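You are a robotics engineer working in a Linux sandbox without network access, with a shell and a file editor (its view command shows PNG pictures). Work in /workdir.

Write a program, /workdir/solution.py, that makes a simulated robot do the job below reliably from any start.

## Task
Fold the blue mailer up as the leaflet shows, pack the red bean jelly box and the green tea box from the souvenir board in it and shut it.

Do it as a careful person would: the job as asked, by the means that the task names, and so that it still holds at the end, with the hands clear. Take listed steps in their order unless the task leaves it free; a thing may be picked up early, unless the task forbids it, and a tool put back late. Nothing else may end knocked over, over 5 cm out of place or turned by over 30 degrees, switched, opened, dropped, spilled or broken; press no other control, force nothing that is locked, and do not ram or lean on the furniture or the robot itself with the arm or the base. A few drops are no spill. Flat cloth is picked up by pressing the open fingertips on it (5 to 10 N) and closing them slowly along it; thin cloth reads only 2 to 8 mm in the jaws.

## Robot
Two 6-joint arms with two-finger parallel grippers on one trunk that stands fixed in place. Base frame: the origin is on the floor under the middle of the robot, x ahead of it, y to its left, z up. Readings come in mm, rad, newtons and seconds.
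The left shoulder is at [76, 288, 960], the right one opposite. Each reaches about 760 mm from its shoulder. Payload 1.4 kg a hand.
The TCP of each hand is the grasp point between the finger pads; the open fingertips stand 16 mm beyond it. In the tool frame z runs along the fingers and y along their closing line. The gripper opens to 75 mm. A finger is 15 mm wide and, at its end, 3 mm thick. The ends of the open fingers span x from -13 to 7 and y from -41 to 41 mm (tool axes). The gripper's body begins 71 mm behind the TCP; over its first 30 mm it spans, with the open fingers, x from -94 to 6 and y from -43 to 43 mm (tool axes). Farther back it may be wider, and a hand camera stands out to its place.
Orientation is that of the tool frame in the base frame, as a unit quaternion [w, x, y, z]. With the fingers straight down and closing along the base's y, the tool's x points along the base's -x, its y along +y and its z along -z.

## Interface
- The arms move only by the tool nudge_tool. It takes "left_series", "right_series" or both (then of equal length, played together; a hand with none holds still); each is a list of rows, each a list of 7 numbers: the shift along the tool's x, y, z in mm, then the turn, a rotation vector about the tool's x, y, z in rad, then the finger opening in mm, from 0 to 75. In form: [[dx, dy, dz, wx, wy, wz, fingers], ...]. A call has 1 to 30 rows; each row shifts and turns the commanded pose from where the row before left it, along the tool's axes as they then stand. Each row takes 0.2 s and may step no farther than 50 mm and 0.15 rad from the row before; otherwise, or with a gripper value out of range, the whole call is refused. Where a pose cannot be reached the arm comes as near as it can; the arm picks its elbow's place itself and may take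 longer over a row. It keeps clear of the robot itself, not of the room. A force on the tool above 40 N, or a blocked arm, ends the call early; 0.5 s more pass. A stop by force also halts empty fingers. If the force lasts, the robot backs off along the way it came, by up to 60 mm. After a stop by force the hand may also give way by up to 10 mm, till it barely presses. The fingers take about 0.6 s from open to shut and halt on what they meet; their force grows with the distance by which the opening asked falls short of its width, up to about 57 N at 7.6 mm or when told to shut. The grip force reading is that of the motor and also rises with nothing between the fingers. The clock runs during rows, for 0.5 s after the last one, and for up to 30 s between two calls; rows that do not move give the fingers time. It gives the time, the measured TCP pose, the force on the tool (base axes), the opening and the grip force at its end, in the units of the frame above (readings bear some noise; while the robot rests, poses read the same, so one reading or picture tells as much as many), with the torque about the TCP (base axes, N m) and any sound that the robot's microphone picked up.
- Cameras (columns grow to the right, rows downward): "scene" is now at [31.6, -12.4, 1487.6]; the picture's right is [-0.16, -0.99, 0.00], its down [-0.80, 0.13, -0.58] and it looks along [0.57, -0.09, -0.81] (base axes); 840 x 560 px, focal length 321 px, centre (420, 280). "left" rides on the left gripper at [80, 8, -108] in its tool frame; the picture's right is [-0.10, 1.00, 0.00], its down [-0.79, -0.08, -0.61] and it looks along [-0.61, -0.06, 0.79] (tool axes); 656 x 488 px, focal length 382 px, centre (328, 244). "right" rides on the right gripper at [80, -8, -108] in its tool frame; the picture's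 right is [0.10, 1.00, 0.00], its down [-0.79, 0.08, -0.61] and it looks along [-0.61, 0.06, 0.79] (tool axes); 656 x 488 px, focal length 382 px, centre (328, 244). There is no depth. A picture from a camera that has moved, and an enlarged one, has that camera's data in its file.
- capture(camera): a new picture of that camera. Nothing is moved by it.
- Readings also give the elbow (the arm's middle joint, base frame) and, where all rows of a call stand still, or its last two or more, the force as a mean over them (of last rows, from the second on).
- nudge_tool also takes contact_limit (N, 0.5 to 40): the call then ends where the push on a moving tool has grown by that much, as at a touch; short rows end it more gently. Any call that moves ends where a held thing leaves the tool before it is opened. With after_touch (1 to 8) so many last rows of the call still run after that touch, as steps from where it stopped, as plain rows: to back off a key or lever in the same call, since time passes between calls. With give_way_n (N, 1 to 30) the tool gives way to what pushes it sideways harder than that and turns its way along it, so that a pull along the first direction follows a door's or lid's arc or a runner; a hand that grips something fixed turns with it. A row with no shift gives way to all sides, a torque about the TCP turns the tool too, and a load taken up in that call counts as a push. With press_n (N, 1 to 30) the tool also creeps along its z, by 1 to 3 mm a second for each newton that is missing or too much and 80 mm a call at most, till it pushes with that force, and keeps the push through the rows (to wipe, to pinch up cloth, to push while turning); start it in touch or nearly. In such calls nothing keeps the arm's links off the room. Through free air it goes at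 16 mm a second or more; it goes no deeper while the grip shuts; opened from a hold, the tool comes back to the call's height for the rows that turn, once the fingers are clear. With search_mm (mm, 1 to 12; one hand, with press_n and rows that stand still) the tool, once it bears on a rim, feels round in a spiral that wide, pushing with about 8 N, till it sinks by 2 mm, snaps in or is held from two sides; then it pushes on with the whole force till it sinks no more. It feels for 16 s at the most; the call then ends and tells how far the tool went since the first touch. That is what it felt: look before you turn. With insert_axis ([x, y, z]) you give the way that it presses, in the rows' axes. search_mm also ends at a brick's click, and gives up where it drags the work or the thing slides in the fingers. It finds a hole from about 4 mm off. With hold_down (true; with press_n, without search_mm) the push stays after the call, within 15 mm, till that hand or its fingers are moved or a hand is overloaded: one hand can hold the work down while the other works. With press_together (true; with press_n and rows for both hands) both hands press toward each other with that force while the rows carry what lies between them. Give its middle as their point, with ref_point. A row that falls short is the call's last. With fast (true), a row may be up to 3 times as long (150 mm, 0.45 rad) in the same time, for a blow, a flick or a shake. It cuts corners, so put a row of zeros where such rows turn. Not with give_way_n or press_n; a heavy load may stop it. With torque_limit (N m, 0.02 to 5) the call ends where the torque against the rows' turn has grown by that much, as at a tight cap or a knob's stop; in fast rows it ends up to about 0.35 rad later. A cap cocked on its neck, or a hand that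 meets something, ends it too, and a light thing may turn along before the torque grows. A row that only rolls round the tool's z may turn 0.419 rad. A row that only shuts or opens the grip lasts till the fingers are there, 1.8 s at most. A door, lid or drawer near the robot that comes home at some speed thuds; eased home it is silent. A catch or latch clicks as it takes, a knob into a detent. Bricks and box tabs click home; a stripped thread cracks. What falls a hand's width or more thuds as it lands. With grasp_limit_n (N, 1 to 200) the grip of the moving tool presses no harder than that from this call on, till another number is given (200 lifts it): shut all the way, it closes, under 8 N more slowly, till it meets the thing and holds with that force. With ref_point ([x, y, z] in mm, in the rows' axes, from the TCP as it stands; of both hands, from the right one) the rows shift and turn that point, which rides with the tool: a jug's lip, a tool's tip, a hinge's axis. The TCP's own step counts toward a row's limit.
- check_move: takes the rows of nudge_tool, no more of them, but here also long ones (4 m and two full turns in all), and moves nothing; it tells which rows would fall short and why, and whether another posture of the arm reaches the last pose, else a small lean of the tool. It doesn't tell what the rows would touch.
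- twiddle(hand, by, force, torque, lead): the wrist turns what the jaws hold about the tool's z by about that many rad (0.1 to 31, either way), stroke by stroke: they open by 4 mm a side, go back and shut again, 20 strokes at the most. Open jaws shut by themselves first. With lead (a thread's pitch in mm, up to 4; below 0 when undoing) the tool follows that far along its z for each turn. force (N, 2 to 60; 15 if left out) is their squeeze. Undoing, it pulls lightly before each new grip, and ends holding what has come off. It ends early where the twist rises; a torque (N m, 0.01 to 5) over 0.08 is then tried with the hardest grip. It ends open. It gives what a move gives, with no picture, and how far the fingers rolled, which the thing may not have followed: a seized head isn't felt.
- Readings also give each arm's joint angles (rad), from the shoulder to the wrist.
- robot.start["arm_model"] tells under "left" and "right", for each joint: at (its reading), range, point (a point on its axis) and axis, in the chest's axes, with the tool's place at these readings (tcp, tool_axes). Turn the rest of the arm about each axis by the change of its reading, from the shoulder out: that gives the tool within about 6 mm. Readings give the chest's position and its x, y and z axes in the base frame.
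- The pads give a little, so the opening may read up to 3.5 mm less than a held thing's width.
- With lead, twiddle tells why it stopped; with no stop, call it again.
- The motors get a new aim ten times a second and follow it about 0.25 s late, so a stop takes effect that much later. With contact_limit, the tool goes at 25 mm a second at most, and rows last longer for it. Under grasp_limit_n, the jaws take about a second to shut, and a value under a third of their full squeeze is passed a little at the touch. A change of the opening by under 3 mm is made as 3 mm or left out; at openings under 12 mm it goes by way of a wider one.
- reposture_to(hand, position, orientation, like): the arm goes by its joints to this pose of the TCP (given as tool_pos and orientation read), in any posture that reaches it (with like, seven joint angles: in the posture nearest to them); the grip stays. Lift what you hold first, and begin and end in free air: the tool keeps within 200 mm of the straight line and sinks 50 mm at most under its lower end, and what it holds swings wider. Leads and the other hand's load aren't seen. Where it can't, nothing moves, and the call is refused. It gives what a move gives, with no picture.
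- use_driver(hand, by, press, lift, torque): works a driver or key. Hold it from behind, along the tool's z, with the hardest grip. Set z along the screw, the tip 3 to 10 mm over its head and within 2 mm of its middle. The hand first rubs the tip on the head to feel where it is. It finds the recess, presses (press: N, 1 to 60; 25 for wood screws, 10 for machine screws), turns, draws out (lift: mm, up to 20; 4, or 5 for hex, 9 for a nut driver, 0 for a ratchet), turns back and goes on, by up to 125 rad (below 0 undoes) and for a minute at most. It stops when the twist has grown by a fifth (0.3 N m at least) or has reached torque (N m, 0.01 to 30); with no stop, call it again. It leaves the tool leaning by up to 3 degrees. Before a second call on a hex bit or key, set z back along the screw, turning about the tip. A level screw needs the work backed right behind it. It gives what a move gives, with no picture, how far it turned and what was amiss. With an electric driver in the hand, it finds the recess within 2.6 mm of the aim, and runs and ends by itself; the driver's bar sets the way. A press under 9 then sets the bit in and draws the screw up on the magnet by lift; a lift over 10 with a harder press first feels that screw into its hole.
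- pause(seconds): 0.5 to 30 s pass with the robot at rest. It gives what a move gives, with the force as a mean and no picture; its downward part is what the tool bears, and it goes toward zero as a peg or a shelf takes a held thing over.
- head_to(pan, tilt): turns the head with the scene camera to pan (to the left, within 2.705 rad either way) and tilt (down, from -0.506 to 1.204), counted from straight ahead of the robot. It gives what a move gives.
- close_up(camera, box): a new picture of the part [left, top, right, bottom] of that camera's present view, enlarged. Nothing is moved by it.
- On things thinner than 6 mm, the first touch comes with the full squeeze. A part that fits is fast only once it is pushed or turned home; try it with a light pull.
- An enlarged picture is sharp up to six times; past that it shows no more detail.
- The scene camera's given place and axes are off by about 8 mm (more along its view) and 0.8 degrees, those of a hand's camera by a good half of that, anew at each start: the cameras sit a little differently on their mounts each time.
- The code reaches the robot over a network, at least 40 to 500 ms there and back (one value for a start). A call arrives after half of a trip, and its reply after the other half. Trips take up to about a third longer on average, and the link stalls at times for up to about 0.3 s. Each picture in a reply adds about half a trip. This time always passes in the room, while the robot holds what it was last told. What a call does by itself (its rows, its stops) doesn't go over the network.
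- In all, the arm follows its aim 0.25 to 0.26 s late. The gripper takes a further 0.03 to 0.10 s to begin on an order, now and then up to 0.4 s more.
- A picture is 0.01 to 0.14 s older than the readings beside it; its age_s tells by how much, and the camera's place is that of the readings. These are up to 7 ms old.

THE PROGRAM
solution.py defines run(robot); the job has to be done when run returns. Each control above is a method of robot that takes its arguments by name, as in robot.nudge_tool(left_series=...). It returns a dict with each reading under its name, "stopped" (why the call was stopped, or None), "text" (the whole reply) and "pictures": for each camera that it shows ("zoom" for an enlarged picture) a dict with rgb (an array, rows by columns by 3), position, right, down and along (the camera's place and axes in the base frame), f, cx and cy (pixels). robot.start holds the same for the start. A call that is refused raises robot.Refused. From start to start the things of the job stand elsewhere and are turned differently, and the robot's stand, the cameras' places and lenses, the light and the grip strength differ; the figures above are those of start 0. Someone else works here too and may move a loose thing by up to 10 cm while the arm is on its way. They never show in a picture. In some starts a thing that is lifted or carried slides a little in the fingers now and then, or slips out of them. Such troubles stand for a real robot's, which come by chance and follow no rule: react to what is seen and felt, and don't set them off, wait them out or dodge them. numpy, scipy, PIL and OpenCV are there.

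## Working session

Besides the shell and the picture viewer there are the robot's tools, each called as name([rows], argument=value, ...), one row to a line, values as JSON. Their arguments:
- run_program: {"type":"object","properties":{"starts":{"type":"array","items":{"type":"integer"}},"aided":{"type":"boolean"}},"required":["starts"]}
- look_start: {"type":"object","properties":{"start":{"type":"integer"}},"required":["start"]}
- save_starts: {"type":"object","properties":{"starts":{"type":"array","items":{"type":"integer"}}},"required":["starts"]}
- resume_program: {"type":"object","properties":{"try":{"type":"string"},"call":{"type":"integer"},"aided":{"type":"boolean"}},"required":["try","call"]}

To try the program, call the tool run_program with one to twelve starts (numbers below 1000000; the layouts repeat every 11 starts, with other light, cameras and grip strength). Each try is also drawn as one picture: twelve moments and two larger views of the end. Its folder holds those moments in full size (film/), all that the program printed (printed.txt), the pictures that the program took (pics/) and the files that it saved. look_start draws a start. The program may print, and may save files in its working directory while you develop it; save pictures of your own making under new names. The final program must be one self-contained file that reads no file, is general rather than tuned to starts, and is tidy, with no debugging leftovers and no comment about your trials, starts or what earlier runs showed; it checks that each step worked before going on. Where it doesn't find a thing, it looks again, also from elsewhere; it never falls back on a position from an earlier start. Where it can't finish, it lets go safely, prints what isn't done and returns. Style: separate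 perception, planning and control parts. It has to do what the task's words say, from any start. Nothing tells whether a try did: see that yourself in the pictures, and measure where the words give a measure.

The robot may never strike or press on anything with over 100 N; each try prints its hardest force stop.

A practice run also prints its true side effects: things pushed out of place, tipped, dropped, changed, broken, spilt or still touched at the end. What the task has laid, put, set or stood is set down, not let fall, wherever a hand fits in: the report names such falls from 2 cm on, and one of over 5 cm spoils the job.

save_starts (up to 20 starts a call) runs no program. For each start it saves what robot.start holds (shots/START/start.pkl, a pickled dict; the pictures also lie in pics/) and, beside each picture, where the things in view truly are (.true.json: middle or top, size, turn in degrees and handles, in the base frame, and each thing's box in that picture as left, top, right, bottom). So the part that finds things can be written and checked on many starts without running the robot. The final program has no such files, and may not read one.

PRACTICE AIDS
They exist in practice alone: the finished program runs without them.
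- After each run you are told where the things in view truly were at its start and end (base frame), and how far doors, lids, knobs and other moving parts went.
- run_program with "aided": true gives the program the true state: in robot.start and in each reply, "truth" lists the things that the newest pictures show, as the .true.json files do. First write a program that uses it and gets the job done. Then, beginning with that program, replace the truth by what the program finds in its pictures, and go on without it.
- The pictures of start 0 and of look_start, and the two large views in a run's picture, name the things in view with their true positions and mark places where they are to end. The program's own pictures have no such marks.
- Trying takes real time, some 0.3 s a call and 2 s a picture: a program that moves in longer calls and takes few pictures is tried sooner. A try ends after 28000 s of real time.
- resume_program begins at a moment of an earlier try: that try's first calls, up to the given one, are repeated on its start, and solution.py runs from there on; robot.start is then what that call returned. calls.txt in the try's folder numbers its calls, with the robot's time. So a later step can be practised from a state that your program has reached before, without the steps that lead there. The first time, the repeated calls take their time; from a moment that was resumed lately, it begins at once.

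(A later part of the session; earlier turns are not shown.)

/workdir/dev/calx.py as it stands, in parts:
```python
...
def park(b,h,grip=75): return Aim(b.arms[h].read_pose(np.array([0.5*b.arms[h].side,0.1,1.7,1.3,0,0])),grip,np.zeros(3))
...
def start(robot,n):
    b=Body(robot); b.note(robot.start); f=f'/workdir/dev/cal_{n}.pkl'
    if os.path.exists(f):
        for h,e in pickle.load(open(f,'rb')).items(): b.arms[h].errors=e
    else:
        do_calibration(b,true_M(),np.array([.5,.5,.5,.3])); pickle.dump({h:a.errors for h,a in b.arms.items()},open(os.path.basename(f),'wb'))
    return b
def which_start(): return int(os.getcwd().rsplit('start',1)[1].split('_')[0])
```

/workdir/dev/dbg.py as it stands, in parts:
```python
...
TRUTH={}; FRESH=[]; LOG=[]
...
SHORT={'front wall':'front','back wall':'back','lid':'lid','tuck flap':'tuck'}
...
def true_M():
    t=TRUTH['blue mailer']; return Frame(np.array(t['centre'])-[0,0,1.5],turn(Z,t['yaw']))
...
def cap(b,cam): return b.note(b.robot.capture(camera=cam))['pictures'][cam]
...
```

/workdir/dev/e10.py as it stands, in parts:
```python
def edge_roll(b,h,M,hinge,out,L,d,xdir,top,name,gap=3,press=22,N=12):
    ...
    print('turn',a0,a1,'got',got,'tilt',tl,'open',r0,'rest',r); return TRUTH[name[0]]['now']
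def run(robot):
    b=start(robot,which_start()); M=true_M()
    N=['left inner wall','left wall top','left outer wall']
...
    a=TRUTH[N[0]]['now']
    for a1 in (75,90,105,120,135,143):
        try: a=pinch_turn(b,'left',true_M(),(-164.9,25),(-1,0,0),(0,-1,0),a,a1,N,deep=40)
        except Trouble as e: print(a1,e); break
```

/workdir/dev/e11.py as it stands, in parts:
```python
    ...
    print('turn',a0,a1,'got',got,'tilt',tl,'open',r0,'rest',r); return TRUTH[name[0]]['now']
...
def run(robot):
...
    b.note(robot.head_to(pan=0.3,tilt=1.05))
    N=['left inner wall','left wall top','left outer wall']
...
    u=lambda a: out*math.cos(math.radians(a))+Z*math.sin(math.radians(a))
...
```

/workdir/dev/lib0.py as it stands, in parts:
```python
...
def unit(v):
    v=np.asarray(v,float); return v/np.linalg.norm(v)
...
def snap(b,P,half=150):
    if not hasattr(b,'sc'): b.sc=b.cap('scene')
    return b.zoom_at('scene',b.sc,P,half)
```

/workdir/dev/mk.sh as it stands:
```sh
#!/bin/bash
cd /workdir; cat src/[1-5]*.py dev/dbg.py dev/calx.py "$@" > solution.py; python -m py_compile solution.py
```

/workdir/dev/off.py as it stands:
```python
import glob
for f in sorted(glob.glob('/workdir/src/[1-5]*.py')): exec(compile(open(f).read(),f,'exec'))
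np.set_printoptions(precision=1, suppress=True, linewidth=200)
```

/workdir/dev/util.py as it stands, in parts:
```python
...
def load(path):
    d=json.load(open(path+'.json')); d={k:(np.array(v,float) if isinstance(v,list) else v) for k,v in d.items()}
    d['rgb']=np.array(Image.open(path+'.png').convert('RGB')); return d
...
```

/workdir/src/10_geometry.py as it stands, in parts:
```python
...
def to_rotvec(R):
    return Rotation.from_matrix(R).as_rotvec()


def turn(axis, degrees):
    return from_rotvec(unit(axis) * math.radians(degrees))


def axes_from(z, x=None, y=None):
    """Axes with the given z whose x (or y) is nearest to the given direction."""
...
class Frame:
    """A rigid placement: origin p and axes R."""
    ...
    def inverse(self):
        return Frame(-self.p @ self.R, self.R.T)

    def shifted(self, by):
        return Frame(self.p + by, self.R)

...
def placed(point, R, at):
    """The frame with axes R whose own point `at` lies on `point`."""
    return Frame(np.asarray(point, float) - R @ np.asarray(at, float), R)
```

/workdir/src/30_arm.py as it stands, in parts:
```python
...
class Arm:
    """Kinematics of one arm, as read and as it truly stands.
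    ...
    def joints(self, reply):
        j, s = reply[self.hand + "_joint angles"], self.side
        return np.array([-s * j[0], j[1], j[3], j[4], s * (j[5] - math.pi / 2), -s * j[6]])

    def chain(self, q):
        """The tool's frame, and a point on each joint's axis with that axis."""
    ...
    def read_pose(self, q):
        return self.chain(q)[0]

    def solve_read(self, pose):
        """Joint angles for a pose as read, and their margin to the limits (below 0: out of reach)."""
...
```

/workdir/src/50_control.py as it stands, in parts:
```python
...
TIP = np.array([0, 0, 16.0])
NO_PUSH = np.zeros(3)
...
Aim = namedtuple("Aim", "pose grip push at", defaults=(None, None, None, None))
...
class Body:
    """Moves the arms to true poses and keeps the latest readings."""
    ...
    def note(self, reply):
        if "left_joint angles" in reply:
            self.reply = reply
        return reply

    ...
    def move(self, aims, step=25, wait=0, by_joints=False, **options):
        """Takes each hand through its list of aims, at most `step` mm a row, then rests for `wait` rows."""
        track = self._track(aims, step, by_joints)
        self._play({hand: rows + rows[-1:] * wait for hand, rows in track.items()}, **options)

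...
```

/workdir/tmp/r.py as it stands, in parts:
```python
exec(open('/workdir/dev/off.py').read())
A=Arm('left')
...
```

run_program(starts=[1], aided=true)

```text
start 1: the program ran to its end; ended at 138 s after 84 calls; force stops 0; side effects: none; picture: runs/022_start1/film.png
truly, at the start (base frame, mm): blue mailer middle [415.0, 178.0, 748.0], turned -67.0 degrees; red bean jelly box middle [588.0, -74.0, 762.0], turned -170.0 degrees; blue mailer inside top [418.0, 179.0, 749.0], turned -67.0 degrees; green tea box middle [604.0, -161.0, 762.0], turned -170.0 degrees; blue mailer left front ear middle [289.0, 249.0, 748.0], turned to -0.0 degrees (shut 90.0, open 0.0); blue mailer left outer wall middle [365.0, 294.0, 748.0], turned to -0.0 degrees (shut 90.0, open 0.0); blue mailer front wall middle [333.0, 143.0, 748.0], turned to 0.0 degrees (shut 90.0, open 0.0); blue mailer left wall top middle [351.0, 326.0, 748.0], turned to 0.0 degrees (shut 90.0, open 0.0); blue mailer left inner wall middle [337.0, 359.0, 748.0], turned to 0.0 degrees (shut 90.0, open 0.0); blue mailer left back ear middle [450.0, 318.0, 748.0], turned to 0.0 degrees (shut 90.0, open 0.0); blue mailer back wall middle [497.0, 213.0, 748.0], turned to -0.0 degrees (shut 90.0, open 0.0); blue mailer right front ear middle [380.0, 38.0, 748.0], turned to -0.0 degrees (shut 90.0, open 0.0); blue mailer right outer wall middle [465.0, 62.0, 748.0], turned to -0.0 degrees (shut 90.0, open 0.0); blue mailer left lid wing middle [535.0, 345.0, 748.0], turned to 0.0 degrees (shut 90.0, open 0.0); blue mailer right back ear middle [541.0, 107.0, 748.0], turned to 0.0 degrees (shut 90.0, open 0.0); blue mailer right wall top middle [479.0, 29.0, 748.0], turned to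 0.0 degrees (shut 90.0, open 0.0)
truly, at the end (base frame, mm): blue mailer middle [421.0, 168.0, 748.0], turned -65.0 degrees; red bean jelly box middle [589.0, -76.0, 762.0], turned -169.0 degrees; blue mailer inside top [425.0, 169.0, 750.0], turned -65.0 degrees; green tea box middle [605.0, -162.0, 762.0], turned -169.0 degrees; blue mailer left inner wall middle [347.0, 323.0, 779.0], turned to 75.0 degrees (shut 90.0, open 0.0); blue mailer left outer wall middle [367.0, 281.0, 748.0], turned to -0.0 degrees (shut 90.0, open 0.0); blue mailer left wall top middle [352.0, 314.0, 748.0], turned to 1.3 degrees (shut 90.0, open 0.0); blue mailer left back ear middle [451.0, 309.0, 748.0], turned to 0.0 degrees (shut 90.0, open 0.0); blue mailer left front ear middle [293.0, 234.0, 748.0], turned to 0.0 degrees (shut 90.0, open 0.0); blue mailer back wall middle [502.0, 206.0, 748.0], turned to -0.0 degrees (shut 90.0, open 0.0); blue mailer left lid wing middle [535.0, 339.0, 748.0], turned to 0.0 degrees (shut 90.0, open 0.0); blue mailer front wall middle [341.0, 129.0, 748.0], turned to 0.3 degrees (shut 90.0, open 0.0); blue mailer lid middle [581.0, 243.0, 748.0], turned to 0.1 degrees (shut 90.0, open 0.0); blue mailer right back ear middle [550.0, 101.0, 748.0], turned to 0.3 degrees (shut 90.0, open 0.0); blue mailer right outer wall middle [475.0, 54.0, 748.0], turned to 0.5 degrees (shut 90.0, open 0.0); blue mailer tuck flap middle [656.0, 279.0, 748.0], turned to -0.0 degrees (shut 90.0, open 0.0)
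truly, parts that move: blue mailer left front ear turns from 90 (shut) to 0 (open) degrees: -0 at the start, -0 to -0 on the way, 0 at the end; blue mailer left outer wall turns from 90 (shut) to 0 (open) degrees: -0 at the start, -0.3 to 2.3 on the way, -0 at the end; blue mailer front wall turns from 90 (shut) to 0 (open) degrees: 0 at the start, 0 to 0.3 on the way, 0.3 at the end; blue mailer left wall top turns from 90 (shut) to 0 (open) degrees: 0 at the start, -1.1 to 8.5 on the way, 1.3 at the end; blue mailer left inner wall turns from 90 (shut) to 0 (open) degrees: 0 at the start, 0 to 137.8 on the way, 75 at the end; blue mailer left back ear turns from 90 (shut) to 0 (open) degrees: 0 at the start, 0 to 0 on the way, 0 at the end; blue mailer back wall turns from 90 (shut) to 0 (open) degrees: -0 at the start, -0 to 1.1 on the way, -0 at the end; blue mailer right front ear turns from 90 (shut) to 0 (open) degrees: -0 at the start, -0 to 0.2 on the way, 0.2 at the end
rel in -23.9,78.6 out 37.5,121.4 g=74.9/0.1 Fz=-1.0 [19.0, -0.7, 0.1]
turn 19.0 75 got [66.1, 8.5, -0.0] tilt 1 open [31.6, 1.2, 0.6] rest [31.6, 1.2, 0.6]
turn 31.6 90 got [81.8, 7.9, -0.0] tilt 1 open [44.7, 1.8, 1.6] rest [40.5, 1.3, 0.8]
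turn 40.5 105 got [99.5, 5.5, -0.0] tilt 0 open [59.9, 2.4, 1.6] rest [50.4, 1.3, 0.8]
turn 50.4 120 got [114.7, 5.2, -0.0] tilt 0 open [74.6, 3.0, 2.3] rest [59.4, 1.4, 0.9]
turn 59.4 135 got [129.3, 5.7, -0.0] tilt 0 open [88.5, 2.8, 1.7] rest [68.5, 1.3, 0.8]
turn 68.5 143 got [137.8, 5.3, -0.0] tilt 0 open [96.9, 2.7, 0.1] rest [75.0, 1.3, -0.0]
```

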